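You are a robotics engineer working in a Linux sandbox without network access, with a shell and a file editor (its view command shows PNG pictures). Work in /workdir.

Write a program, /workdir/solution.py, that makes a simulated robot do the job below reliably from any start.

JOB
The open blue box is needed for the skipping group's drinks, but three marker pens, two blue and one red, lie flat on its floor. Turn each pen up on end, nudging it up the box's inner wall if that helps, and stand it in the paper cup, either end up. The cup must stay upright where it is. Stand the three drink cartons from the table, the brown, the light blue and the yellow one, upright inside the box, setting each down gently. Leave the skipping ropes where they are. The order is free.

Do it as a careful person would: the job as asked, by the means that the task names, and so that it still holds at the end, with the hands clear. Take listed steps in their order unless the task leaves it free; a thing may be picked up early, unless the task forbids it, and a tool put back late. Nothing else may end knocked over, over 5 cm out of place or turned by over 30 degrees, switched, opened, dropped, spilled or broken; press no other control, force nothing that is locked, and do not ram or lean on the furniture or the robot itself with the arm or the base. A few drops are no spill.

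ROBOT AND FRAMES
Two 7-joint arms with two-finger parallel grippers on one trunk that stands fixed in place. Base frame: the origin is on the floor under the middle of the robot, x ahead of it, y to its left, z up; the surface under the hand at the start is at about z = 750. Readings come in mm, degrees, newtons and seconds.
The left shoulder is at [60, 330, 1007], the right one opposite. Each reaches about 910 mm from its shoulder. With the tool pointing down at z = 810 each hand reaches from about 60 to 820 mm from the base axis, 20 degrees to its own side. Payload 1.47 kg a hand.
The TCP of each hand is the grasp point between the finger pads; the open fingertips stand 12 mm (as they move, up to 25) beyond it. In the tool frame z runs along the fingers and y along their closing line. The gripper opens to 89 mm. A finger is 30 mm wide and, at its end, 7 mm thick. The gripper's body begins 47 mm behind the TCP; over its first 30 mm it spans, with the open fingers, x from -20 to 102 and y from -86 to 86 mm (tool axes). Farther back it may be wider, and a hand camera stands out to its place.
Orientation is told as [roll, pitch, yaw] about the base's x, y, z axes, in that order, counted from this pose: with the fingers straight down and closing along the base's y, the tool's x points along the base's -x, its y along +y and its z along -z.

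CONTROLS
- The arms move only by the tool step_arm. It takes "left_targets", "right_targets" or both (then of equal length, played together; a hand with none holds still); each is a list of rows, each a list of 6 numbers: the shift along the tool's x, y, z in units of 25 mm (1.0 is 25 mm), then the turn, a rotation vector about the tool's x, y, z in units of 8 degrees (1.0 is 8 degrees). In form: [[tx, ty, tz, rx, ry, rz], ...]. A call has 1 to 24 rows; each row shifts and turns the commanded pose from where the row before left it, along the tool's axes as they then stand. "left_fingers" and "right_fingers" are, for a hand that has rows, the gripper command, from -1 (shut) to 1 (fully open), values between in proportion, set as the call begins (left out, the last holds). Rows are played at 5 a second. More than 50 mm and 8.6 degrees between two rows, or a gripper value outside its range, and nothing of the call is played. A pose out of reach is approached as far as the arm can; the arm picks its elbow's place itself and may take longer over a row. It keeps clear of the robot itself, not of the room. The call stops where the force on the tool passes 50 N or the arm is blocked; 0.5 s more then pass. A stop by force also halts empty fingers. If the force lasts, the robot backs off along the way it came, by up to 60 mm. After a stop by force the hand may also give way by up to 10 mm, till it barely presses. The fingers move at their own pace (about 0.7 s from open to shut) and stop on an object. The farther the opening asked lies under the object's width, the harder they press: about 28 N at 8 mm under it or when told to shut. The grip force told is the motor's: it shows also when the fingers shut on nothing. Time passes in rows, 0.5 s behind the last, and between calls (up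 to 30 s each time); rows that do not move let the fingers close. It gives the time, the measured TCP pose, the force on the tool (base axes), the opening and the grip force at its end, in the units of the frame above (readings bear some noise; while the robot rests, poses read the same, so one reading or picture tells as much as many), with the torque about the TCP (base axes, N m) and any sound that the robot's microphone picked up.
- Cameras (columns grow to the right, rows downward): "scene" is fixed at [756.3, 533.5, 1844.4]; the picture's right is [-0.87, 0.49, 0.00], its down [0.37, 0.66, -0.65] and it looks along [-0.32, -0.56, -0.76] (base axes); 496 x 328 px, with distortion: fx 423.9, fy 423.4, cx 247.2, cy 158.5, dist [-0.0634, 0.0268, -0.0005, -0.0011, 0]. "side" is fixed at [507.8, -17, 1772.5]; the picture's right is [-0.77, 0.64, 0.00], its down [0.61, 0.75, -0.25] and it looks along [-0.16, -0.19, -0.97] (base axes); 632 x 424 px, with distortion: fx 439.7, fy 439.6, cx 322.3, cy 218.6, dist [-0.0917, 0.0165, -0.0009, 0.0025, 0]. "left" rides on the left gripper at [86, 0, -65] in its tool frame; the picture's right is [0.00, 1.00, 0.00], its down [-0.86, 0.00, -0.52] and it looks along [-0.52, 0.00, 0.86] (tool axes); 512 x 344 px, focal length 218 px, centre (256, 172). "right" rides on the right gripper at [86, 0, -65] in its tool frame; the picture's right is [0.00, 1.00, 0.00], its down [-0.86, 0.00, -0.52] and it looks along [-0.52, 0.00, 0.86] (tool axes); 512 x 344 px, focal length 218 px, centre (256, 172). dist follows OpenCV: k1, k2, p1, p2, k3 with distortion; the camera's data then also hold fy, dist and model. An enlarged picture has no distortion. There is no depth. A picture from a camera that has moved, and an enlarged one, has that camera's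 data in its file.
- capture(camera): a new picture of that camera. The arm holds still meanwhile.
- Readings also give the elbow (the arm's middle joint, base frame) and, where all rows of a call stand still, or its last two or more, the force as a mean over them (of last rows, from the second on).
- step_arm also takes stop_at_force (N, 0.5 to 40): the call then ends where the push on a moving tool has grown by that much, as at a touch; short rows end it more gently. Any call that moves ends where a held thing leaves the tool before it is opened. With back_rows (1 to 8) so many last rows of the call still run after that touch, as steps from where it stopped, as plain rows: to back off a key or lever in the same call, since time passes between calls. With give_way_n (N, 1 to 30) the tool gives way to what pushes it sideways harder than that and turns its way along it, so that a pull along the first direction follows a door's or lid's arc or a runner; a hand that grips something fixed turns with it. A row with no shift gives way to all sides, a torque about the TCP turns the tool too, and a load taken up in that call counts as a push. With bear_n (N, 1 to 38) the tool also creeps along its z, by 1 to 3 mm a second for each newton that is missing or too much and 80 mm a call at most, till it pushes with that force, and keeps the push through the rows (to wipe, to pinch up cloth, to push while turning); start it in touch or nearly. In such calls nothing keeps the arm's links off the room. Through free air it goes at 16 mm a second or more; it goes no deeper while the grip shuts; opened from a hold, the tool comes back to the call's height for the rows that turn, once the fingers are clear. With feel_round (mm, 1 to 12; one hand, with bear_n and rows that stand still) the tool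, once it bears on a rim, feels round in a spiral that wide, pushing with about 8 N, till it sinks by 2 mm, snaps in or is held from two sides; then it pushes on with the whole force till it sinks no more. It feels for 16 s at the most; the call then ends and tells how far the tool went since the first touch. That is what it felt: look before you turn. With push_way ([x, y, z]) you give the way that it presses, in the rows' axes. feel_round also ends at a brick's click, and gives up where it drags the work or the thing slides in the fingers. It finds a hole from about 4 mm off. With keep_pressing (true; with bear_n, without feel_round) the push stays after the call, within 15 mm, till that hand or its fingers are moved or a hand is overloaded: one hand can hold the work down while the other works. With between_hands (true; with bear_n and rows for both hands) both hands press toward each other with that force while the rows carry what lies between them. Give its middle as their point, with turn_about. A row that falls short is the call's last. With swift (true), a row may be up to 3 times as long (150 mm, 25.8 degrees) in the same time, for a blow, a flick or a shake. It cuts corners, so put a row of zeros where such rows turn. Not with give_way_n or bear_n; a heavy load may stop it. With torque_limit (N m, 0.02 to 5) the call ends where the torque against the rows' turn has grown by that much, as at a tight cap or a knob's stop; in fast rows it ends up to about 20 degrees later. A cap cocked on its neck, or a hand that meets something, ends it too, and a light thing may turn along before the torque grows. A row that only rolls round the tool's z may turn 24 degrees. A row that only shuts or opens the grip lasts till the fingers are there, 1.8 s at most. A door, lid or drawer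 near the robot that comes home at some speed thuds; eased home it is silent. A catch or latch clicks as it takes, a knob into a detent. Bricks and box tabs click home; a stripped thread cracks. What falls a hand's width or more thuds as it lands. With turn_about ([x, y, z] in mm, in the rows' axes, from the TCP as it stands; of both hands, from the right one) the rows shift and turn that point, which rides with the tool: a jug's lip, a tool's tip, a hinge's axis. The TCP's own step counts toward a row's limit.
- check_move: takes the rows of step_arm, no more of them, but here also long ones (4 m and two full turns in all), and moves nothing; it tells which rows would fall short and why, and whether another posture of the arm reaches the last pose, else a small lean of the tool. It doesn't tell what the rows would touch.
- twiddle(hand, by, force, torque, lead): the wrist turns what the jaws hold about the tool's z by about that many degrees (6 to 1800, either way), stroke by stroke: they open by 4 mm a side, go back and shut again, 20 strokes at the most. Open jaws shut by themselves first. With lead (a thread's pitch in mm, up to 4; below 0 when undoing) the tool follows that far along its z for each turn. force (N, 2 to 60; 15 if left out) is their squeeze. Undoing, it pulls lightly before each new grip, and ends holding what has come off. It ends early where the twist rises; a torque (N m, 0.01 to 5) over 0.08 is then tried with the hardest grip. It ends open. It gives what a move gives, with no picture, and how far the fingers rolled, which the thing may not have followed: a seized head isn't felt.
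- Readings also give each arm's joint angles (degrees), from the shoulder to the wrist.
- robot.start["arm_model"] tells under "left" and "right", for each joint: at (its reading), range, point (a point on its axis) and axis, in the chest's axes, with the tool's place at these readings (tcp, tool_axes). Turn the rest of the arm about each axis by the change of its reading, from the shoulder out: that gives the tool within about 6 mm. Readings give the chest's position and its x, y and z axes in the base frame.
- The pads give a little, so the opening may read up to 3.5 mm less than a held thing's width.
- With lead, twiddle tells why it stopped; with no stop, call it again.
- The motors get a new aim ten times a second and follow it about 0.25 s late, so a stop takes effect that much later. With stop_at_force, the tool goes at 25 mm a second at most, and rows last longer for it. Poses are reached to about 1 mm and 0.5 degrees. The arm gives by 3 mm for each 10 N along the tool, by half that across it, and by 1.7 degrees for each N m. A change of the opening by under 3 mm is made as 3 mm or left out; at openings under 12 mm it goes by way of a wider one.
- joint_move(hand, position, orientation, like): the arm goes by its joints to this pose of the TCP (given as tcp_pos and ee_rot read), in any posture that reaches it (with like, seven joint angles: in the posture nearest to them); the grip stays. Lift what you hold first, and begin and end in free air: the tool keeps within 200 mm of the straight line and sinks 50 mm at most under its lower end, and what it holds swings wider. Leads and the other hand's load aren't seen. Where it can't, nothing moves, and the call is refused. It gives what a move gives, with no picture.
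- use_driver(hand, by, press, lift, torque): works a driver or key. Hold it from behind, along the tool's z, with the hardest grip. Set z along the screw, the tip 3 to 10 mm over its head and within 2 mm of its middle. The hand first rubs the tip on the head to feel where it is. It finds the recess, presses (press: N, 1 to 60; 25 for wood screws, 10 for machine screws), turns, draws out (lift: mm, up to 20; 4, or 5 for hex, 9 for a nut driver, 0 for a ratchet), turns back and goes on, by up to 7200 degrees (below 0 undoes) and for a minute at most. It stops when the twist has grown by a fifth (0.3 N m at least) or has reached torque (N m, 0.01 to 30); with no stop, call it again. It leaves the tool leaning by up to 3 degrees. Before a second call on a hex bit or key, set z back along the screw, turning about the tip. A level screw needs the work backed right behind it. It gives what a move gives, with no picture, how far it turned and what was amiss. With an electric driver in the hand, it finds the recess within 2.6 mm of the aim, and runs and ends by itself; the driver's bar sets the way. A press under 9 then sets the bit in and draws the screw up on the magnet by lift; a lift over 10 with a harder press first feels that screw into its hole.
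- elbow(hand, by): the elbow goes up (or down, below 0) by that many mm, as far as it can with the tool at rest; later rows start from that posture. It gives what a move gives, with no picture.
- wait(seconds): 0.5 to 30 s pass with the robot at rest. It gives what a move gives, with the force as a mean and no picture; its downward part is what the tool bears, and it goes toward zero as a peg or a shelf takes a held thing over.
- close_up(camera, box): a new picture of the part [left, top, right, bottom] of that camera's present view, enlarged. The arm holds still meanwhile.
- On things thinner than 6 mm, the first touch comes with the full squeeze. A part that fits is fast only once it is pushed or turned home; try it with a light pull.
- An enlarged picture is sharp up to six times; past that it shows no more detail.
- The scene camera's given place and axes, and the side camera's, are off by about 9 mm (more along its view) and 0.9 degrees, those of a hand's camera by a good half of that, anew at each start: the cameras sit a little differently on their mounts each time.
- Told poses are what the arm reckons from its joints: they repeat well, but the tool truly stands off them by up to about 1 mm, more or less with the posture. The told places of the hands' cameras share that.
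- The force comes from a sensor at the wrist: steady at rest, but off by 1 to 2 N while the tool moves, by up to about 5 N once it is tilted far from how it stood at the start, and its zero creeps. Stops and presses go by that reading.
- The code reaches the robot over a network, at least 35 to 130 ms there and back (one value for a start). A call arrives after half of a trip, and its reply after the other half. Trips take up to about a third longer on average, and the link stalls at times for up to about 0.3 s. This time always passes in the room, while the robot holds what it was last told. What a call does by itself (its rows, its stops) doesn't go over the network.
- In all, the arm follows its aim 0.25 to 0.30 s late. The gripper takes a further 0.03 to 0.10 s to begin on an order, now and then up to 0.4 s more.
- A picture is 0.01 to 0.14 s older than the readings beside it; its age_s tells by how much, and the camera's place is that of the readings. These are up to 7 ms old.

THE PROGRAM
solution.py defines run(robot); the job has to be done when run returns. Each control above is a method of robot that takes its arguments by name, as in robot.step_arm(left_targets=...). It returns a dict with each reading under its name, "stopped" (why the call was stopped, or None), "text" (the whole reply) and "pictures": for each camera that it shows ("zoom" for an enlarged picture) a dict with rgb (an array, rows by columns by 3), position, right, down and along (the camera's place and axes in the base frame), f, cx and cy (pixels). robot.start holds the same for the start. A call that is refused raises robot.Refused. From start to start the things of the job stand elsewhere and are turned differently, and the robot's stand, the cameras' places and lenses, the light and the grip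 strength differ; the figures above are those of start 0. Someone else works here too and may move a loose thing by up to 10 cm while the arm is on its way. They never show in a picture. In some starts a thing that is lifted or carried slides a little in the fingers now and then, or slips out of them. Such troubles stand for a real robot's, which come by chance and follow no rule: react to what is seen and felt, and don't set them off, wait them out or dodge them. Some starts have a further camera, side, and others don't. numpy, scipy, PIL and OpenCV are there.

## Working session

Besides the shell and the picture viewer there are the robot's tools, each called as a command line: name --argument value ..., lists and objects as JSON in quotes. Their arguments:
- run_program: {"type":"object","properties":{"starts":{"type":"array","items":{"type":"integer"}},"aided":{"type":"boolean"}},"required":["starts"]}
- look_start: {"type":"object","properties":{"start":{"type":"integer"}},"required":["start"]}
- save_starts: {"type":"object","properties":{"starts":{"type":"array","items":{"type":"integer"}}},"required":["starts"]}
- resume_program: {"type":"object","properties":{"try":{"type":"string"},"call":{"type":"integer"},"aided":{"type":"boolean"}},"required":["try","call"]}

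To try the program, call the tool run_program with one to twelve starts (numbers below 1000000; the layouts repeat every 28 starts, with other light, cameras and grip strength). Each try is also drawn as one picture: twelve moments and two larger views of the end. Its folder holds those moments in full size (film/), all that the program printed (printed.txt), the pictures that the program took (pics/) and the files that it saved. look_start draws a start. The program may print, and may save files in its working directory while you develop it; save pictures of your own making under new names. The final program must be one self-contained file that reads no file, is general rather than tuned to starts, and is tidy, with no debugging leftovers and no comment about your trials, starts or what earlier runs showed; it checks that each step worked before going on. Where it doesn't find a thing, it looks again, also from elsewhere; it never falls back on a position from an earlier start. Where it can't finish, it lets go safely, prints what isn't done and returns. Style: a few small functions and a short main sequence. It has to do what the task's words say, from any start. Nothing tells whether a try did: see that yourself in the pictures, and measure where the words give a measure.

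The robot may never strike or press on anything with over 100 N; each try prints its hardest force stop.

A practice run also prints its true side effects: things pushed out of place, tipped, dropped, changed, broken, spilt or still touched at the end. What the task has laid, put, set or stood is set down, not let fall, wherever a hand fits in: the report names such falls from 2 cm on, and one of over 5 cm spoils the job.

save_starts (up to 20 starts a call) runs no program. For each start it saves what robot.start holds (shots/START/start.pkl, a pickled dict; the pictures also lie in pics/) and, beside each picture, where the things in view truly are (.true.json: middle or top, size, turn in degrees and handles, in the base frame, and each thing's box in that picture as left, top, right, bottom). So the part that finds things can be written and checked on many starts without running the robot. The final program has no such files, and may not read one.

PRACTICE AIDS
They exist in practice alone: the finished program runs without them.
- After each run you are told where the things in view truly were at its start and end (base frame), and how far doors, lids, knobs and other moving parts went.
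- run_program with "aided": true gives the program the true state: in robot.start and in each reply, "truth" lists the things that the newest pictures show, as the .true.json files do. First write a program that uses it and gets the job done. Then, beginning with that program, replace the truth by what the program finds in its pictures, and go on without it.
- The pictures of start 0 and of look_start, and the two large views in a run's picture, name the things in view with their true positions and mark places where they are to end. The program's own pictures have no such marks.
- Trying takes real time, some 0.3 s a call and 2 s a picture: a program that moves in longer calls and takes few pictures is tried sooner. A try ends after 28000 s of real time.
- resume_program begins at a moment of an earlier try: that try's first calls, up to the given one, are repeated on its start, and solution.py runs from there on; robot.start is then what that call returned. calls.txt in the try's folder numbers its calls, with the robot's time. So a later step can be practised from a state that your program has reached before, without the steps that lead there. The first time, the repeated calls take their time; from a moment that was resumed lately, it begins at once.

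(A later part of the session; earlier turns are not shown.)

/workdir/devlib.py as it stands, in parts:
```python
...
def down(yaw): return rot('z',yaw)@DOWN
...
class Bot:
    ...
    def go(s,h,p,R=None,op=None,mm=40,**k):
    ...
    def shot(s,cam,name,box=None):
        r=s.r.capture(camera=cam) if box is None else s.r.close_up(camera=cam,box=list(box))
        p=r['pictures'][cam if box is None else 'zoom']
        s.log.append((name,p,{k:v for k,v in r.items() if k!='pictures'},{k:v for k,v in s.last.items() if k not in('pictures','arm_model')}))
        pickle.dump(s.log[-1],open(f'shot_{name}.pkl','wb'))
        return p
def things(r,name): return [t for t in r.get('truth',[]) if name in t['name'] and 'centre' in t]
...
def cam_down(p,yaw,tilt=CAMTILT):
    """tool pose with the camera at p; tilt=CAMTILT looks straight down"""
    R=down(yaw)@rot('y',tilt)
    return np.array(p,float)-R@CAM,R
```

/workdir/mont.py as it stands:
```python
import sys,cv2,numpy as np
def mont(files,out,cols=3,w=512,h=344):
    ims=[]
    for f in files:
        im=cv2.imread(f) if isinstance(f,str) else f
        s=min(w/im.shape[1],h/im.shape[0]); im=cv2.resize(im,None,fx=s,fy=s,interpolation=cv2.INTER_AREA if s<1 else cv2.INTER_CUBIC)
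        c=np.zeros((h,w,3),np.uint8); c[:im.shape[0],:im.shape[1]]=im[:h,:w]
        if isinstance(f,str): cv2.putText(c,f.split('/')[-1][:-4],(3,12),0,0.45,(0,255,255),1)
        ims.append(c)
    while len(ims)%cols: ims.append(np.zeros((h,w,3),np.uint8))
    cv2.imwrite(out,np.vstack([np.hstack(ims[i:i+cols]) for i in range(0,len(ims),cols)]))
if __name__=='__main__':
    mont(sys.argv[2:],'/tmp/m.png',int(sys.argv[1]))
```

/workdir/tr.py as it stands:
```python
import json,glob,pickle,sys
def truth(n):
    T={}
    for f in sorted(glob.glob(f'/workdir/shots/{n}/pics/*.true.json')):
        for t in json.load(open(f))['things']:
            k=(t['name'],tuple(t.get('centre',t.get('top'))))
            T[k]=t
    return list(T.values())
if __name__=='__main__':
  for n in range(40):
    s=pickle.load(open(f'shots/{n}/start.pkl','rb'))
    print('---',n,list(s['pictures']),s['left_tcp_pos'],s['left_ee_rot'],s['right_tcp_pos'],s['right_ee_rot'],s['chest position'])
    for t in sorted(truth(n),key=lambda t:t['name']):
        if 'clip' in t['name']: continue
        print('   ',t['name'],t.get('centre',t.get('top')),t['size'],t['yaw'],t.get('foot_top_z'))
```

run_program --starts '[0]' --aided true

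```text
start 0: the program ran to its end; ended at 23 s after 20 calls; force stops 0; side effects: none; picture: runs/004_start0/film.png
truly, at the start (base frame, mm): marker pen middle [454.0, -137.0, 762.0], turned -88.0 degrees; paper cup middle [390.0, -357.0, 806.0], turned -132.0 degrees; marker pen middle [419.0, -138.0, 762.0], turned -88.0 degrees; marker pen middle [489.0, -136.0, 762.0], turned -88.0 degrees; cocoa milk carton middle [430.0, 62.0, 802.0], turned -97.0 degrees; blue storage box top [454.0, -137.0, 753.0], turned -88.0 degrees; plain milk carton middle [396.0, 184.0, 802.0], turned -137.0 degrees; banana milk carton middle [440.0, -460.0, 802.0], turned -91.0 degrees; right box clip middle [457.0, -256.0, 857.0], turned to 186.0 degrees (shut 0.0, open 186.0); left box clip middle [451.0, -18.0, 857.0], turned to 186.0 degrees (shut 0.0, open 186.0); blue storage box middle [454.0, -137.0, 819.0], turned -88.0 degrees
truly, at the end (base frame, mm): marker pen middle [454.0, -137.0, 762.0], turned -88.0 degrees; paper cup middle [390.0, -357.0, 806.0], turned -132.0 degrees; marker pen middle [419.0, -138.0, 762.0], turned -88.0 degrees; marker pen middle [489.0, -136.0, 762.0], turned -88.0 degrees; cocoa milk carton middle [430.0, 62.0, 802.0], turned -97.0 degrees; blue storage box top [454.0, -137.0, 753.0], turned -88.0 degrees; plain milk carton middle [396.0, 184.0, 802.0], turned -137.0 degrees; banana milk carton middle [440.0, -460.0, 802.0], turned -91.0 degrees; right box clip middle [457.0, -256.0, 857.0], turned to 186.0 degrees (shut 0.0, open 186.0); left box clip middle [451.0, -18.0, 857.0], turned to 186.0 degrees (shut 0.0, open 186.0); blue storage box middle [454.0, -137.0, 819.0], turned -88.0 degrees; blue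 cord of the green skipping rope middle [697.0, -248.0, 753.0]
truly, parts that move: right box clip turns from 0 (shut) to 186 (open) degrees: 186 at the start, 186 to 186 on the way, 186 at the end; left box clip turns from 0 (shut) to 186 (open) degrees: 186 at the start, 186 to 186 on the way, 186 at the end; green counter handle swivel turns from 0 (shut) to 360 (open) degrees: 0 at the start, 0 to 0 on the way, 0 at the end; green plain handle swivel turns from 0 (shut) to 360 (open) degrees: 0 at the start, 0 to 0 on the way, 0 at the end
left go [ 400  300 1100] err [-0.1  0.  -0.4] 0.2 J [14.7, -26.3, -7.3, 120.0, -3.0, 86.2, -81.7] F [0.0, -0.1, 0.1] op 88.7 t 3.0
right go [ 390. -397.  980.] err [ 0.1 -0.3  0.1] 0.1 J [45.5, -42.4, -63.0, 134.3, -6.4, 73.5, -96.0] F [0.4, 0.6, 0.0] op 88.7 t 6.0
right go [ 540. -397.  950.] err [0.3 0.5 0. ] 0.3 J [93.5, -35.7, -101.3, 109.4, -4.6, 68.2, -96.7] F [0.5, -0.1, 0.4] op 88.7 t 7.4
right go [ 454. -177. 1050.] err [-0.5 -0.9  0.4] 0.5 J [70.0, -31.2, -53.1, 127.1, 5.4, 61.7, -73.2] F [0.2, -0.5, 0.4] op 88.7 t 9.4
right go [ 554. -237. 1050.] err [ 0.5  0.7 -0.7] 0.2 J [101.7, -20.5, -93.8, 105.2, 11.4, 69.7, -86.8] F [0.2, -0.1, 0.0] op 88.7 t 10.8
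right go [ 430 -200 1050] err [-0.4  0.6 -0.4] 0.2 J [66.9, -23.3, -39.5, 120.5, -14.9, 78.0, -57.2] F [0.0, 0.2, 0.0] op 27.5 t 12.4
left go [ 430  200 1100] err [ 0.9 -0.1 -0.7] 0.3 J [21.9, -22.6, -22.5, 126.0, 37.4, 77.2, -98.4] F [0.0, 0.0, -0.4] op 88.7 t 14.2
left go [ 430.   30. 1090.] err [0.6 0.9 1.2] 0.2 J [37.8, 12.2, -29.0, 141.6, 117.2, 117.9, -147.7] F [0.1, 0.3, -0.4] op 88.7 t 16.9
right grip 88.7 88.4 0.0
right grip 0 0.0 20.4
right go [ 430 -200 1050] err [0.1 0.4 0.5] 0.2 J [87.4, -32.9, -52.9, 119.2, -25.8, 82.8, -137.1] F [-0.1, 0.0, 0.2] op 28.1 t 22.6
```

```bash
cd /workdir; cat > viz.py <<'E'
import pickle,cv2,numpy as np
from devlib import *
def load(run,name): return pickle.load(open(f'/workdir/runs/{run}/shot_{name}.pkl','rb'))
def proj(p,X):
    d=np.asarray(X,float)-p['position']; z=d@p['along']
    return np.stack([p['cx']+p['f']*(d@p['right'])/z,p['cy']+p['f']*(d@p['down'])/z],-1)
def planeview(p,o,ex,ey,xr,yr,s=3):
    xs=np.arange(xr[0],xr[1],1/s); ys=np.arange(yr[0],yr[1],1/s)
    X=np.array(o,float)+xs[None,:,None]*np.array(ex)+ys[:,None,None]*np.array(ey)
    uv=proj(p,X).astype(np.float32)
    im=cv2.remap(p['rgb'][...,::-1].copy(),uv[...,0]-.5,uv[...,1]-.5,cv2.INTER_CUBIC)
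    im=(255*(im/255.)**0.6).astype(np.uint8)
    for x in range(int(np.ceil(xr[0]/20))*20,xr[1],20):
        for y in range(int(np.ceil(yr[0]/20))*20,yr[1],20):
            cv2.drawMarker(im,(int((x-xr[0])*s),int((y-yr[0])*s)),(0,255,255) if x and y else (0,0,255),0,5)
        cv2.putText(im,str(x),(int((x-xr[0])*s)-8,10),0,0.35,(0,0,255))
    for y in range(int(np.ceil(yr[0]/20))*20,yr[1],20): cv2.putText(im,str(y),(0,int((y-yr[0])*s)+3),0,0.35,(0,0,255))
    return im
E
python3 - <<'E'
from viz import *
ims=[]
for n in ['g28','g88','g0','gside']:
    _,p,r,l=load('004_start0',n)
    o=np.array(l['right_tcp_pos'])
    ims.append(planeview(p,o,[1,0,0],[0,0,-1],(-125,115),(-190,40),3))
cv2.imwrite('/tmp/a.png',np.vstack([np.hstack(ims[:2]),np.hstack(ims[2:])]))
E
cd runs/004_start0/pics; python3 /workdir/mont.py 2 $(ls *zoom.png | head -4)
```

```text
(no output)
```

View /tmp/a.png

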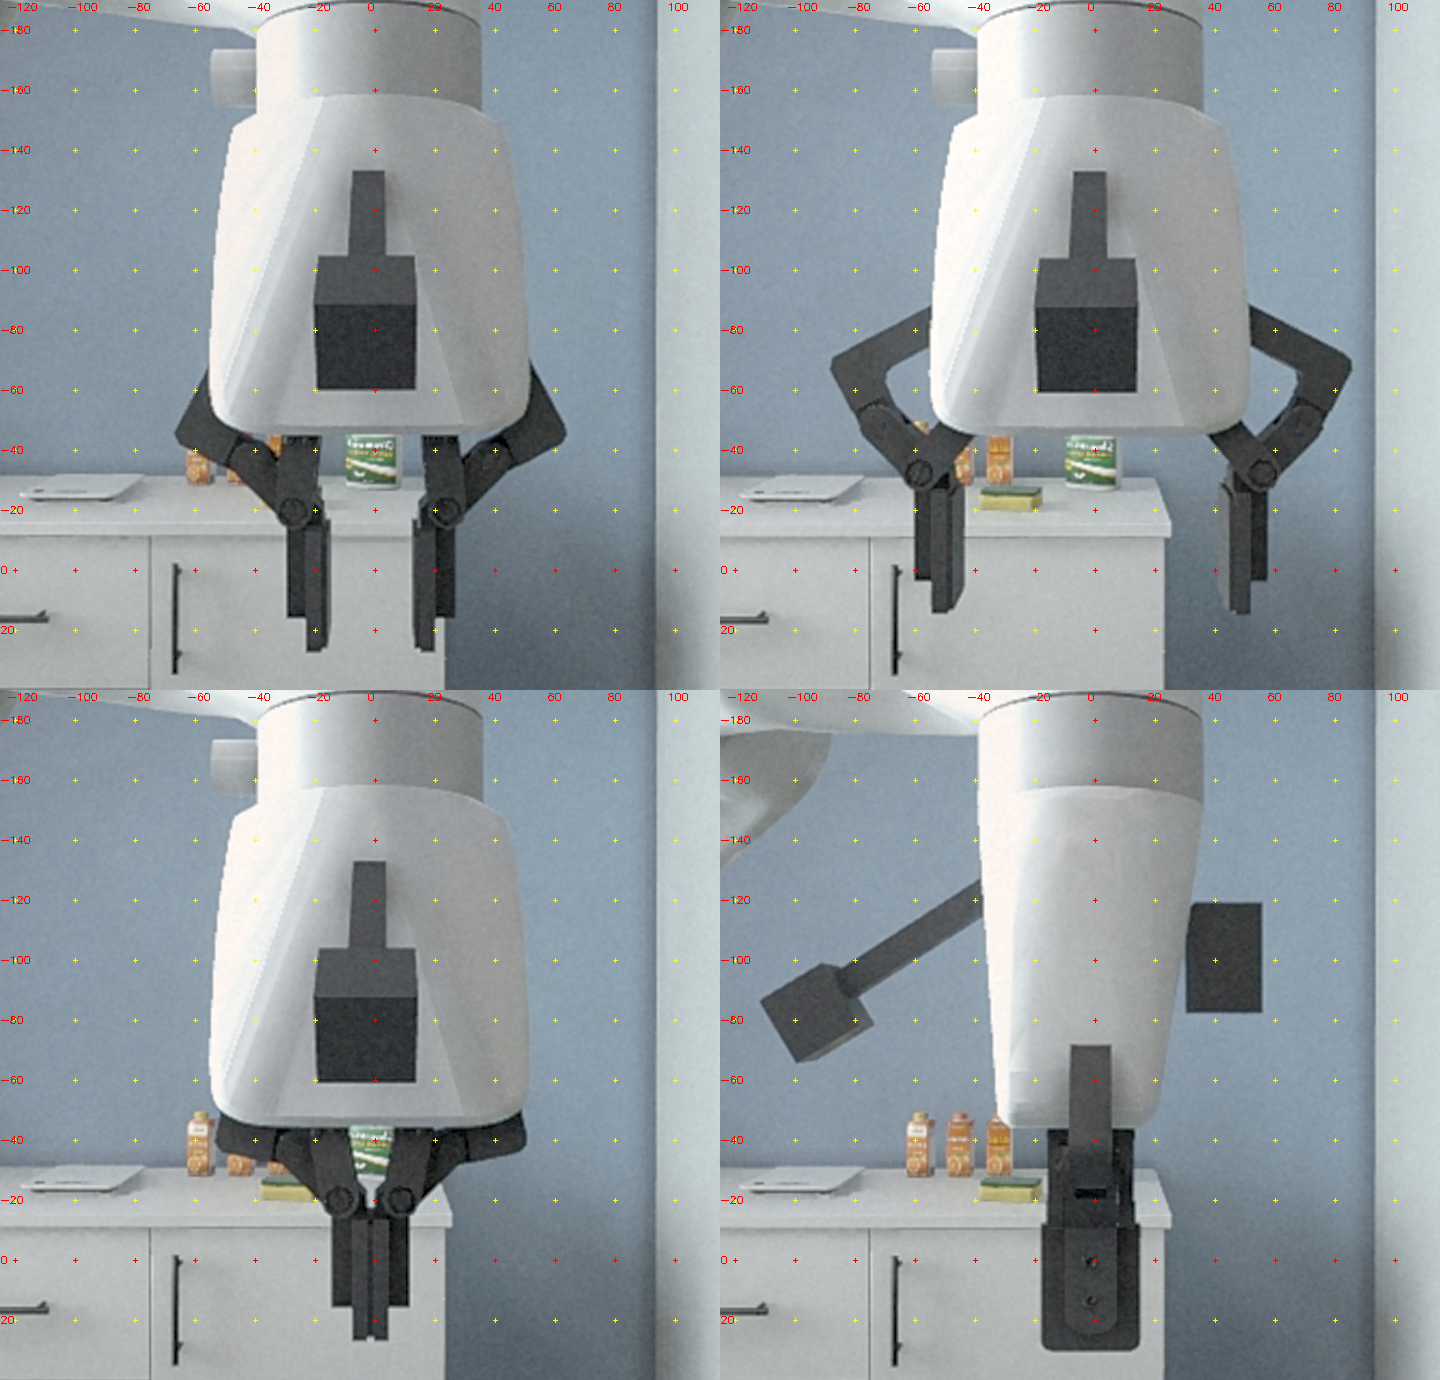

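View /tmp/m.png

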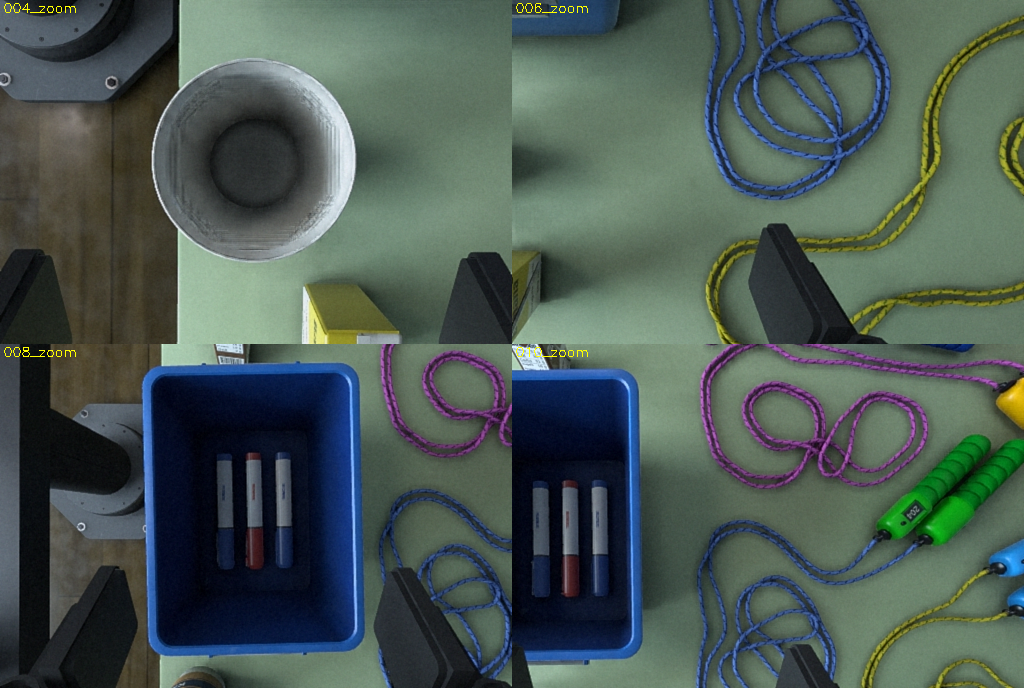

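```bash
cd /workdir; python3 - <<'E'
from viz import *
a=np.radians(-88); ex=np.array([np.cos(a),np.sin(a),0]); ey=np.array([np.sin(a),-np.cos(a),0])
_,p,r,l=load('004_start0','box')
i1=planeview(p,[454,-137,888],ex,ey,(-130,130),(-100,100),3)
i2=planeview(p,[454,-137,753],ex,ey,(-130,130),(-100,100),3)
_,p,r,l=load('004_start0','cup')
i3=planeview(p,[390,-357,862],ex,ey,(-65,65),(-50,50),6)
_,p,r,l=load('003_start0','c')
i4=planeview(p,[454,-137,762],ex,ey,(-78,78),(-60,60),5)
cv2.imwrite('/tmp/a.png',np.vstack([np.hstack([i1,i2]),np.hstack([i3,i4])]))
E
```

```text
(no output)
```

View /tmp/a.png

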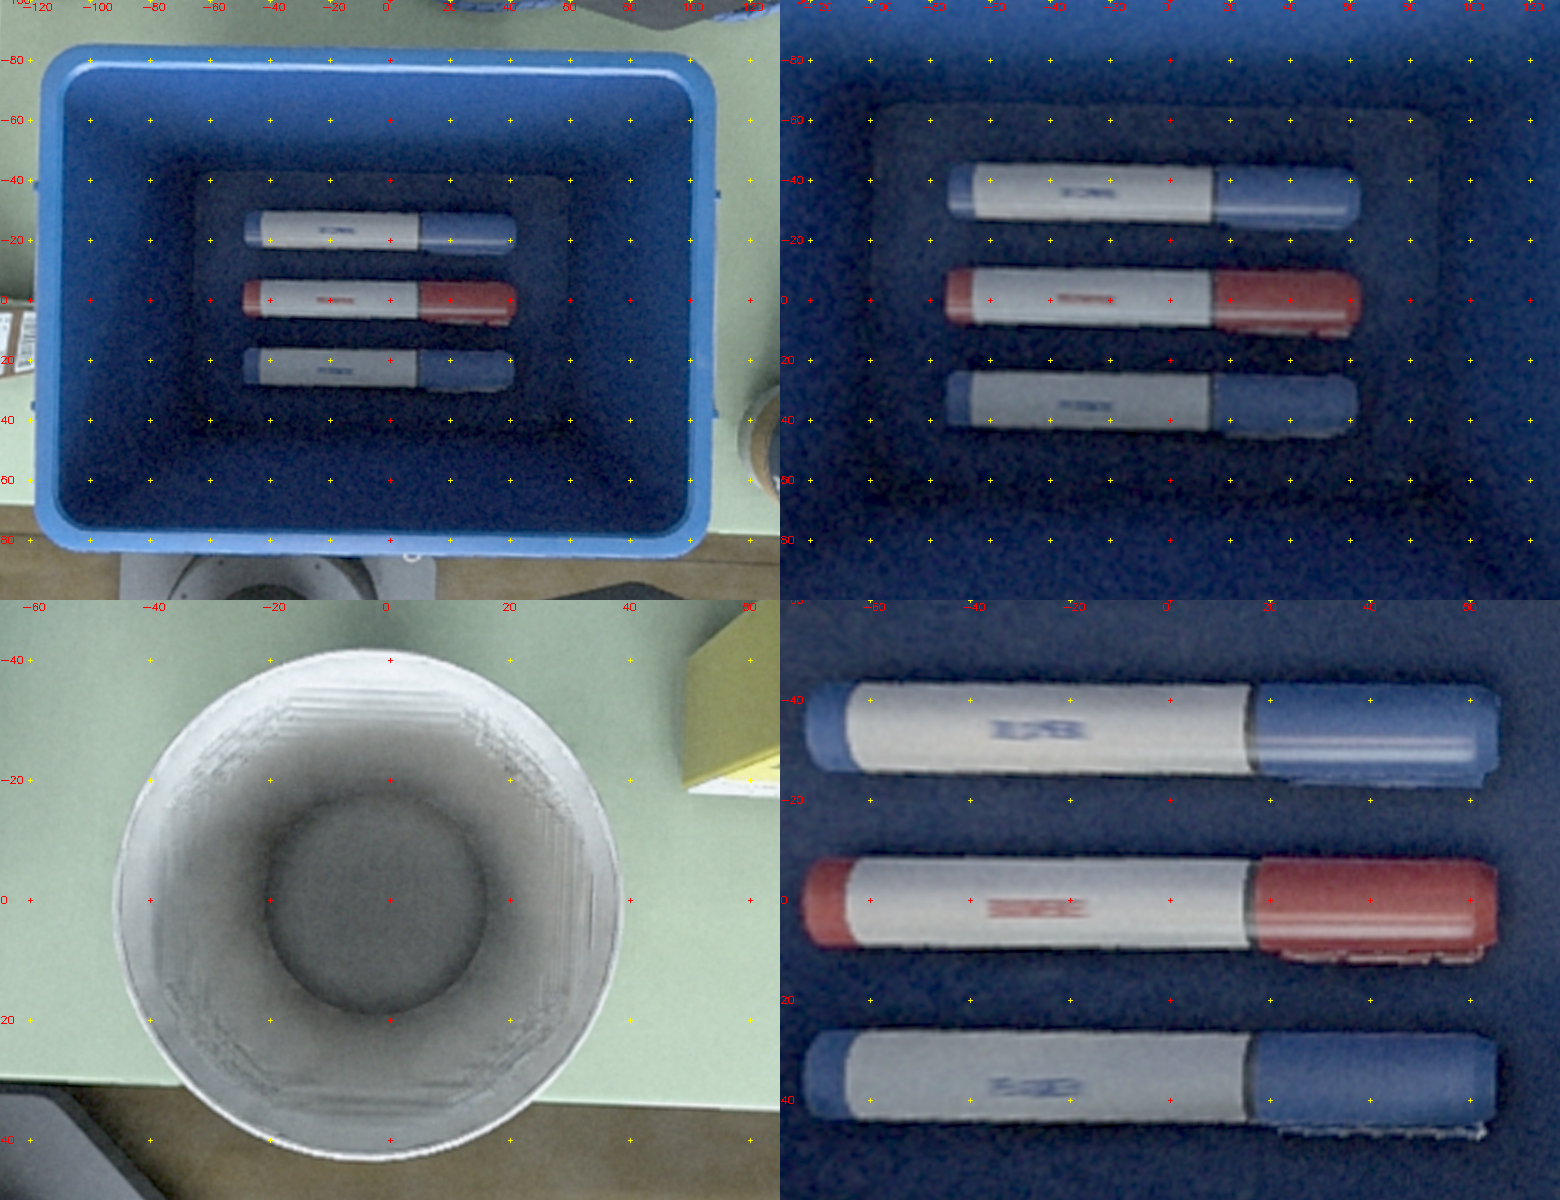

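```bash
cd /workdir
cat > solution.py <<'E'
import sys,os,time
sys.path.insert(0,'/workdir')
from devlib import *
def run(robot):
    b=Bot(robot); s=robot.start
    T=s['truth']; pickle.dump(T,open('truth.pkl','wb'))
    box=things(s,'storage')[0]
    c=np.array(box['centre'])
    b.go('right',[380,-420,1180],down(-60),op=88.7)
    b.go('left',[380,420,1180],down(60),op=88.7)
    for h,sg in(('left',1),('right',-1)):
        k=0
        for p,yaw,tilt,op in [([470,sg*450,1280],90,31,88.7),([470,sg*150,1280],90,31,88.7),([350,sg*150,1250],30,10,88.7),
                           ([c[0]-60,c[1]+sg*30,1150],40,20,88.7),([c[0],c[1],1150],90,31,88.7),([c[0],c[1]-sg*60,1100],90,0,40),([c[0]+60,c[1]+sg*30,1150],150,20,10)]:
            b.go(h,*cam_down(p,sg*yaw,tilt),op=op)
            b.shot(h,f'{h}{k}'); k+=1
            if k==1 or k==7: b.shot(h,f'{h}{k-1}z',[106,170,406,344])
        b.go(h,[380,sg*420,1180],down(sg*60),op=88.7)
E
```

```text
(no output)
```

run_program --starts '[0,13,15]' --aided true

```text
start 0: the program ran to its end; ended at 41 s after 36 calls; force stops 0; side effects: none; picture: runs/005_start0/film.png
truly, at the start (base frame, mm): marker pen middle [454.0, -137.0, 762.0], turned -88.0 degrees; paper cup middle [390.0, -357.0, 806.0], turned -132.0 degrees; marker pen middle [419.0, -138.0, 762.0], turned -88.0 degrees; marker pen middle [489.0, -136.0, 762.0], turned -88.0 degrees; cocoa milk carton middle [430.0, 62.0, 802.0], turned -97.0 degrees; blue storage box top [454.0, -137.0, 753.0], turned -88.0 degrees; plain milk carton middle [396.0, 184.0, 802.0], turned -137.0 degrees; banana milk carton middle [440.0, -460.0, 802.0], turned -91.0 degrees; right box clip middle [457.0, -256.0, 857.0], turned to 186.0 degrees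 (shut 0.0, open 186.0); left box clip middle [451.0, -18.0, 857.0], turned to 186.0 degrees (shut 0.0, open 186.0); blue storage box middle [454.0, -137.0, 819.0], turned -88.0 degrees
truly, at the end (base frame, mm): marker pen middle [454.0, -137.0, 762.0], turned -88.0 degrees; paper cup middle [390.0, -357.0, 806.0], turned -132.0 degrees; marker pen middle [419.0, -138.0, 762.0], turned -88.0 degrees; marker pen middle [489.0, -136.0, 762.0], turned -88.0 degrees; cocoa milk carton middle [430.0, 62.0, 802.0], turned -97.0 degrees; blue storage box top [454.0, -137.0, 753.0], turned -88.0 degrees; plain milk carton middle [396.0, 184.0, 802.0], turned -137.0 degrees; banana milk carton middle [440.0, -460.0, 802.0], turned -91.0 degrees; right box clip middle [457.0, -256.0, 857.0], turned to 186.0 degrees (shut 0.0, open 186.0)
truly, parts that move: right box clip turns from 0 (shut) to 186 (open) degrees: 186 at the start, 186 to 186 on the way, 186 at the end; left box clip turns from 0 (shut) to 186 (open) degrees: 186 at the start, 186 to 186 on the way, 186 at the end
right go [ 380 -420 1180] err [-0.3 -0.1  0.8] 0.3 J [48.8, -36.1, -38.7, 103.1, -22.3, 105.3, -110.0] F [-0.2, -0.1, 0.0] op 88.7 t 2.2
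left go [ 380  420 1180] err [-0.5  0.8  0.3] 0.3 J [14.2, -26.2, -20.4, 104.6, -8.8, 99.8, -125.9] F [0.2, 0.0, 0.0] op 88.7 t 4.9
left go [ 470.  490. 1180.] err [-0.2  0.5 -0.5] 0.3 J [-0.3, 12.4, -44.4, 72.1, 34.0, 118.4, -124.1] F [0.2, -0.2, -0.2] op 88.7 t 6.9
left go [ 470.  190. 1180.] err [-0.8 -0.7 -0.5] 0.4 J [22.1, -12.1, -17.0, 100.4, 27.0, 88.3, -84.5] F [0.2, -0.1, -0.3] op 88.7 t 9.2
left go [ 414.  187. 1171.] err [0.1 0.8 0.2] 0.3 J [30.1, -9.8, -11.4, 92.6, 5.9, 103.5, -130.4] F [-0.1, 0.0, -0.1] op 88.7 t 11.4
left go [ 439.  -69. 1060.] err [0.4 0.2 1.4] 0.3 J [41.6, 16.9, -4.5, 81.5, 20.9, 86.3, -105.1] F [0.0, -0.1, 0.0] op 88.7 t 14.4
left go [ 454.  -97. 1050.] err [ 0.3 -1.4 -2.3] 0.3 J [44.8, 5.0, -4.9, 106.0, 30.3, 52.1, -65.1] F [0.0, -0.2, -0.2] op 88.7 t 17.2
left go [ 454. -111. 1035.] err [-0.4  1.   1.1] 0.0 J [51.8, 23.3, -4.9, 75.0, 2.0, 81.7, -43.0] F [0.1, -0.1, -0.1] op 39.6 t 18.8
left go [ 463.  -78. 1060.] err [-0.5 -0.3 -0.3] 0.4 J [56.6, 3.8, -9.7, 103.7, -6.0, 53.8, 19.6] F [0.1, -0.1, -0.1] op 9.5 t 21.1
left go [ 380  420 1180] err [-0.1 -0.6 -0.5] 0.6 J [58.0, -41.5, -41.3, 103.2, -27.2, 107.7, -104.7] F [0.3, -0.7, -0.4] op 88.7 t 24.4
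right go [ 470. -490. 1180.] err [ 0.4 -0.6 -0.3] 0.2 J [85.2, -27.1, -96.7, 74.1, 3.7, 108.9, -99.9] F [0.1, 0.2, -0.3] op 88.7 t 26.3
right go [ 470. -190. 1180.] err [0.2 0.2 0.7] 0.2 J [58.6, -18.0, -45.5, 100.9, 17.2, 84.6, -76.9] F [0.0, -0.2, 0.3] op 88.7 t 28.6
right go [ 414. -187. 1171.] err [-0.2  0.5 -1. ] 0.3 J [71.1, -15.0, -44.2, 93.3, -1.8, 102.7, -121.8] F [0.2, 0.1, -0.3] op 88.7 t 30.9
right go [ 439. -205. 1060.] err [ 0.2 -0.6 -0.4] 0.3 J [66.8, -10.0, -53.1, 107.9, 8.2, 89.7, -126.0] F [0.1, 0.2, 0.4] op 88.7 t 32.3
right go [ 454. -177. 1050.] err [0.3 0.4 0.2] 0.1 J [56.8, -23.3, -43.6, 126.1, 15.8, 64.0, -81.5] F [0.5, 0.3, -0.3] op 88.7 t 34.3
right go [ 454. -163. 1035.] err [ 0.4 -0.6 -0.2] 0.4 J [54.7, -11.6, -29.0, 116.5, -5.9, 73.6, -61.8] F [-0.2, 0.0, 0.2] op 40.0 t 35.7
right go [ 463. -196. 1060.] err [-0.5  0.3  0.8] 0.2 J [41.6, -27.7, -21.2, 132.5, -8.1, 54.1, -5.5] F [0.3, 0.4, -0.2] op 10.1 t 38.0
right go [ 380 -420 1180] err [-0.3  0.2  0.3] 0.1 J [58.0, -40.8, -41.5, 102.6, -27.0, 108.2, -104.9] F [-0.1, -0.2, -0.2] op 88.7 t 41.2

start 13: the program ran to its end; ended at 40 s after 36 calls; force stops 0; side effects: none; picture: runs/005_start13/film.png
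truly, at the start (base frame, mm): marker pen middle [520.0, -77.0, 762.0], turned -90.0 degrees; paper cup middle [468.0, -312.0, 806.0], turned -72.0 degrees; marker pen middle [485.0, -77.0, 762.0], turned -90.0 degrees; marker pen middle [555.0, -77.0, 762.0], turned -90.0 degrees; cocoa milk carton middle [615.0, 231.0, 802.0], turned -76.0 degrees; blue storage box top [520.0, -77.0, 753.0], turned -90.0 degrees; plain milk carton middle [494.0, 295.0, 802.0], turned -168.0 degrees; banana milk carton middle [622.0, -315.0, 802.0], turned -156.0 degrees; right box clip middle [520.0, -196.0, 857.0], turned to 186.0 degrees (shut 0.0, open 186.0); left box clip middle [520.0, 42.0, 857.0], turned to 186.0 degrees (shut 0.0, open 186.0); blue storage box middle [520.0, -77.0, 819.0], turned -90.0 degrees
truly, at the end (base frame, mm): marker pen middle [520.0, -77.0, 762.0], turned -90.0 degrees; paper cup middle [468.0, -312.0, 806.0], turned -72.0 degrees; marker pen middle [485.0, -77.0, 762.0], turned -90.0 degrees; marker pen middle [555.0, -77.0, 762.0], turned -90.0 degrees; cocoa milk carton middle [615.0, 231.0, 802.0], turned -76.0 degrees; blue storage box top [520.0, -77.0, 753.0], turned -90.0 degrees; plain milk carton middle [494.0, 295.0, 802.0], turned -168.0 degrees; banana milk carton middle [622.0, -315.0, 802.0], turned -156.0 degrees; right box clip middle [520.0, -196.0, 857.0], turned to 186.0 degrees (shut 0.0, open 186.0)
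truly, parts that move: right box clip turns from 0 (shut) to 186 (open) degrees: 186 at the start, 186 to 186 on the way, 186 at the end; left box clip turns from 0 (shut) to 186 (open) degrees: 186 at the start, 186 to 186 on the way, 186 at the end; pink-corded blue plain handle swivel turns from 0 (shut) to 360 (open) degrees: 0 at the start, 0 to 0 on the way, 0 at the end; green counter handle swivel turns from 0 (shut) to 360 (open) degrees: 0 at the start, 0 to 0 on the way, 0 at the end
right go [ 380 -420 1180] err [-0.1  0.6 -0.2] 0.3 J [52.8, -38.2, -40.0, 103.2, -24.3, 106.2, -107.7] F [0.0, 0.7, 0.1] op 88.9 t 2.2
left go [ 380  420 1180] err [-0.9 -0.5  0.4] 0.3 J [27.6, -28.8, -28.5, 104.1, -13.2, 101.4, -120.5] F [0.2, -0.1, -0.2] op 88.9 t 4.3
left go [ 470.  490. 1180.] err [ 0.8  1.  -0.7] 0.3 J [10.0, 16.0, -59.7, 71.5, 38.4, 120.8, -127.6] F [-0.1, 0.1, -0.3] op 88.9 t 6.3
left go [ 470.  190. 1180.] err [-0.1  0.3  0.3] 0.2 J [40.2, -14.0, -31.9, 100.6, 23.1, 86.6, -81.6] F [-0.2, 0.3, 0.1] op 88.9 t 8.6
left go [ 414.  187. 1171.] err [ 0.4 -0.5  0.4] 0.4 J [48.1, -10.5, -26.7, 92.3, 3.5, 103.5, -127.4] F [0.4, 0.1, -0.1] op 88.9 t 10.8
left go [ 505.   -9. 1060.] err [ 0.7  0.8 -0.5] 0.5 J [48.4, 24.3, -26.7, 72.7, 28.1, 94.5, -116.9] F [0.3, 0.4, -0.2] op 88.9 t 12.8
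left go [ 520.  -37. 1050.] err [-0.5 -0.4  0. ] 0.6 J [55.4, 10.0, -28.2, 99.7, 37.5, 61.0, -77.3] F [-0.2, -0.3, -0.2] op 88.9 t 15.0
left go [ 520.  -51. 1035.] err [ 0.1  0.3 -0.1] 0.5 J [61.9, 27.9, -31.7, 72.3, 13.8, 83.6, -58.5] F [0.5, 0.3, -0.5] op 40.3 t 16.6
left go [ 529.  -18. 1060.] err [-0.4 -0.1  0.1] 0.3 J [75.1, 6.6, -39.9, 102.3, 2.9, 52.7, 5.1] F [0.3, -0.1, 0.2] op 10.4 t 18.8
left go [ 380  420 1180] err [2.1 0.6 0.8] 0.4 J [72.5, -49.6, -43.3, 101.0, -35.3, 114.6, -95.7] F [0.4, -0.2, 0.5] op 88.9 t 21.9
right go [ 470. -490. 1180.] err [ 0.6 -0.1 -0.2] 0.5 J [85.0, -30.7, -92.5, 73.9, 0.1, 109.1, -97.0] F [0.0, 0.5, -0.3] op 88.9 t 23.8
right go [ 470. -190. 1180.] err [0.8 0.2 0.1] 0.3 J [63.2, -19.8, -48.4, 101.2, 14.9, 83.6, -75.1] F [-0.3, 0.0, 0.2] op 88.9 t 26.0
right go [ 414. -187. 1171.] err [0. 1. 0.] 0.4 J [76.2, -16.1, -47.6, 92.9, -3.4, 102.8, -120.5] F [0.0, 0.3, 0.0] op 88.9 t 28.3
right go [ 505. -145. 1060.] err [-0.1 -0.2 -1.2] 0.5 J [65.7, 18.4, -62.2, 88.5, 29.9, 98.0, -136.8] F [-0.3, 0.5, -0.2] op 88.9 t 29.8
right go [ 520. -117. 1050.] err [-0.6 -0.5 -0.4] 0.4 J [81.6, -4.4, -67.1, 111.3, 28.9, 65.3, -86.6] F [-0.1, 0.5, -0.4] op 88.9 t 31.9
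right go [ 520. -103. 1035.] err [ 1.1 -1.1  0.9] 0.2 J [84.2, 13.9, -65.2, 97.4, 12.9, 76.8, -73.3] F [-0.1, 0.2, 0.0] op 40.3 t 34.1
right go [ 529. -136. 1060.] err [-0.4  1.1 -0. ] 0.2 J [81.3, -17.1, -53.8, 118.2, -15.6, 52.6, 3.5] F [-0.1, 0.9, -0.3] op 10.4 t 36.3
right go [ 380 -420 1180] err [ 0.9  0.2 -0.1] 0.2 J [78.0, -53.6, -42.8, 100.7, -38.4, 118.0, -91.1] F [0.1, 0.3, -0.1] op 88.9 t 40.1

start 15: the program ran to its end; ended at 42 s after 36 calls; force stops 0; side effects: none; picture: runs/005_start15/film.png
truly, at the start (base frame, mm): marker pen middle [509.0, 30.0, 762.0], turned -104.0 degrees; paper cup middle [606.0, -218.0, 806.0], turned 4.0 degrees; marker pen middle [475.0, 38.0, 762.0], turned -104.0 degrees; marker pen middle [543.0, 22.0, 762.0], turned -104.0 degrees; cocoa milk carton middle [568.0, 406.0, 802.0], turned 69.0 degrees; blue storage box top [509.0, 30.0, 753.0], turned -104.0 degrees; plain milk carton middle [492.0, 468.0, 802.0], turned 54.0 degrees; banana milk carton middle [535.0, -380.0, 802.0], turned 98.0 degrees; right box clip middle [481.0, -86.0, 857.0], turned to 186.0 degrees (shut 0.0, open 186.0); left box clip middle [537.0, 145.0, 857.0], turned to 186.0 degrees (shut 0.0, open 186.0); blue storage box middle [509.0, 30.0, 819.0], turned -104.0 degrees
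truly, at the end (base frame, mm): marker pen middle [509.0, 30.0, 762.0], turned -104.0 degrees; paper cup middle [606.0, -218.0, 806.0], turned 4.0 degrees; marker pen middle [475.0, 38.0, 762.0], turned -104.0 degrees; marker pen middle [543.0, 22.0, 762.0], turned -104.0 degrees; cocoa milk carton middle [568.0, 406.0, 802.0], turned 69.0 degrees; blue storage box top [509.0, 30.0, 753.0], turned -104.0 degrees; plain milk carton middle [492.0, 468.0, 802.0], turned 54.0 degrees; banana milk carton middle [535.0, -380.0, 802.0], turned 98.0 degrees
truly, parts that move: right box clip turns from 0 (shut) to 186 (open) degrees: 186 at the start, 186 to 186 on the way, 186 at the end; left box clip turns from 0 (shut) to 186 (open) degrees: 186 at the start, 186 to 186 on the way, 186 at the end; pink-corded blue plain handle swivel turns from 0 (shut) to 360 (open) degrees: 0 at the start, 0 to 0 on the way, 0 at the end
right go [ 380 -420 1180] err [ 0.  -0.9 -0.3] 0.2 J [14.9, -26.1, -20.8, 104.4, -9.1, 100.0, -125.8] F [-0.1, 0.4, -0.3] op 88.8 t 2.4
left go [ 380  420 1180] err [0.5 0.8 0. ] 0.2 J [51.0, -37.1, -39.6, 103.0, -23.3, 105.8, -109.1] F [0.2, -0.3, -0.2] op 88.8 t 4.6
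left go [ 470.  490. 1180.] err [-0.2 -0.5  0.2] 0.3 J [84.5, -28.3, -94.4, 74.4, 2.2, 108.7, -98.6] F [0.2, -0.3, 0.1] op 88.8 t 6.6
left go [ 470.  190. 1180.] err [-0.5 -0.1 -0.1] 0.4 J [60.5, -18.8, -46.6, 101.1, 16.0, 84.3, -76.1] F [0.3, -0.3, 0.0] op 88.8 t 9.2
left go [ 414.  187. 1171.] err [ 0.2 -0.2 -0.6] 0.6 J [73.3, -15.6, -46.0, 93.2, -2.2, 102.6, -121.3] F [0.3, 0.1, 0.0] op 88.8 t 11.5
left go [ 494.   98. 1060.] err [ 0.2 -0.2  0.1] 0.5 J [64.8, 15.8, -53.2, 88.5, 27.7, 94.7, -129.8] F [0.7, -0.2, -0.2] op 88.8 t 14.0
left go [ 509.   70. 1050.] err [ 0.1  0.2 -0.8] 0.5 J [76.3, -2.1, -56.8, 111.2, 31.3, 62.9, -83.4] F [0.3, -0.4, 0.2] op 88.8 t 16.9
left go [ 509.   56. 1035.] err [ 0.3 -0.7  0.5] 0.5 J [80.6, 15.0, -56.2, 94.4, 12.5, 77.1, -67.3] F [0.0, -0.1, -0.2] op 40.0 t 18.6
left go [ 518.   89. 1060.] err [-0.6  0.7 -0.6] 0.5 J [84.4, -13.5, -52.6, 116.8, -13.4, 51.9, 6.9] F [-0.4, -0.3, -0.5] op 9.9 t 20.9
left go [ 380  420 1180] err [-0.2 -0.5  2.6] 0.4 J [79.1, -53.9, -42.7, 99.8, -38.8, 119.1, -90.3] F [0.0, -0.1, -0.3] op 88.8 t 24.1
right go [ 470. -490. 1180.] err [ 0.6 -0.3  0.1] 0.3 J [0.3, 12.6, -45.3, 71.9, 34.4, 118.5, -124.5] F [-0.8, 0.6, -0.2] op 88.8 t 25.9
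right go [ 470. -190. 1180.] err [-1.  -0.1  1.4] 0.2 J [22.7, -12.4, -17.6, 100.5, 27.1, 88.2, -84.7] F [-0.6, 0.1, -0.5] op 88.8 t 28.3
right go [ 414. -187. 1171.] err [0.3 0.6 0.3] 0.6 J [30.7, -9.4, -12.1, 92.2, 6.1, 103.8, -130.2] F [-0.2, 0.1, -0.1] op 88.8 t 30.6
right go [ 494.  -38. 1060.] err [ 0.8 -0.4 -0.9] 0.3 J [32.2, 15.2, -8.2, 83.4, 20.1, 90.4, -117.1] F [-0.1, 0.4, -0.3] op 88.8 t 32.6
right go [ 509.  -10. 1050.] err [ 0.2 -0.4  1. ] 0.2 J [34.0, 3.0, -8.6, 106.6, 32.8, 60.6, -78.4] F [-0.7, 0.2, -0.1] op 88.8 t 34.7
right go [ 509.    4. 1035.] err [ 0.2  0.  -0.4] 0.5 J [46.1, 16.4, -11.2, 85.4, 2.8, 78.3, -55.5] F [0.0, 0.0, -0.2] op 40.5 t 36.4
right go [ 518.  -29. 1060.] err [-0.3 -0.1 -0.1] 0.1 J [47.1, -1.9, -13.2, 110.5, -2.3, 51.4, 5.0] F [-0.1, 0.0, -0.2] op 10.4 t 38.6
right go [ 380 -420 1180] err [ 0.  -0.3 -1.2] 0.4 J [49.5, -36.6, -39.1, 103.5, -22.6, 105.2, -110.1] F [0.8, 0.0, -0.2] op 88.8 t 41.8
```

```bash
cd /workdir; python3 - <<'E'
from viz import *
from mont import mont
ims=[load(r,n)[1]['rgb'][...,::-1].copy() for r,ns in (('005_start13',['left0','left1','left4','left0z','left6z','right0']),('005_start15',['left0','right0','right0z'])) for n in ns]
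mont(ims,'/tmp/m.png',3)
E
```

```text
(no output)
```

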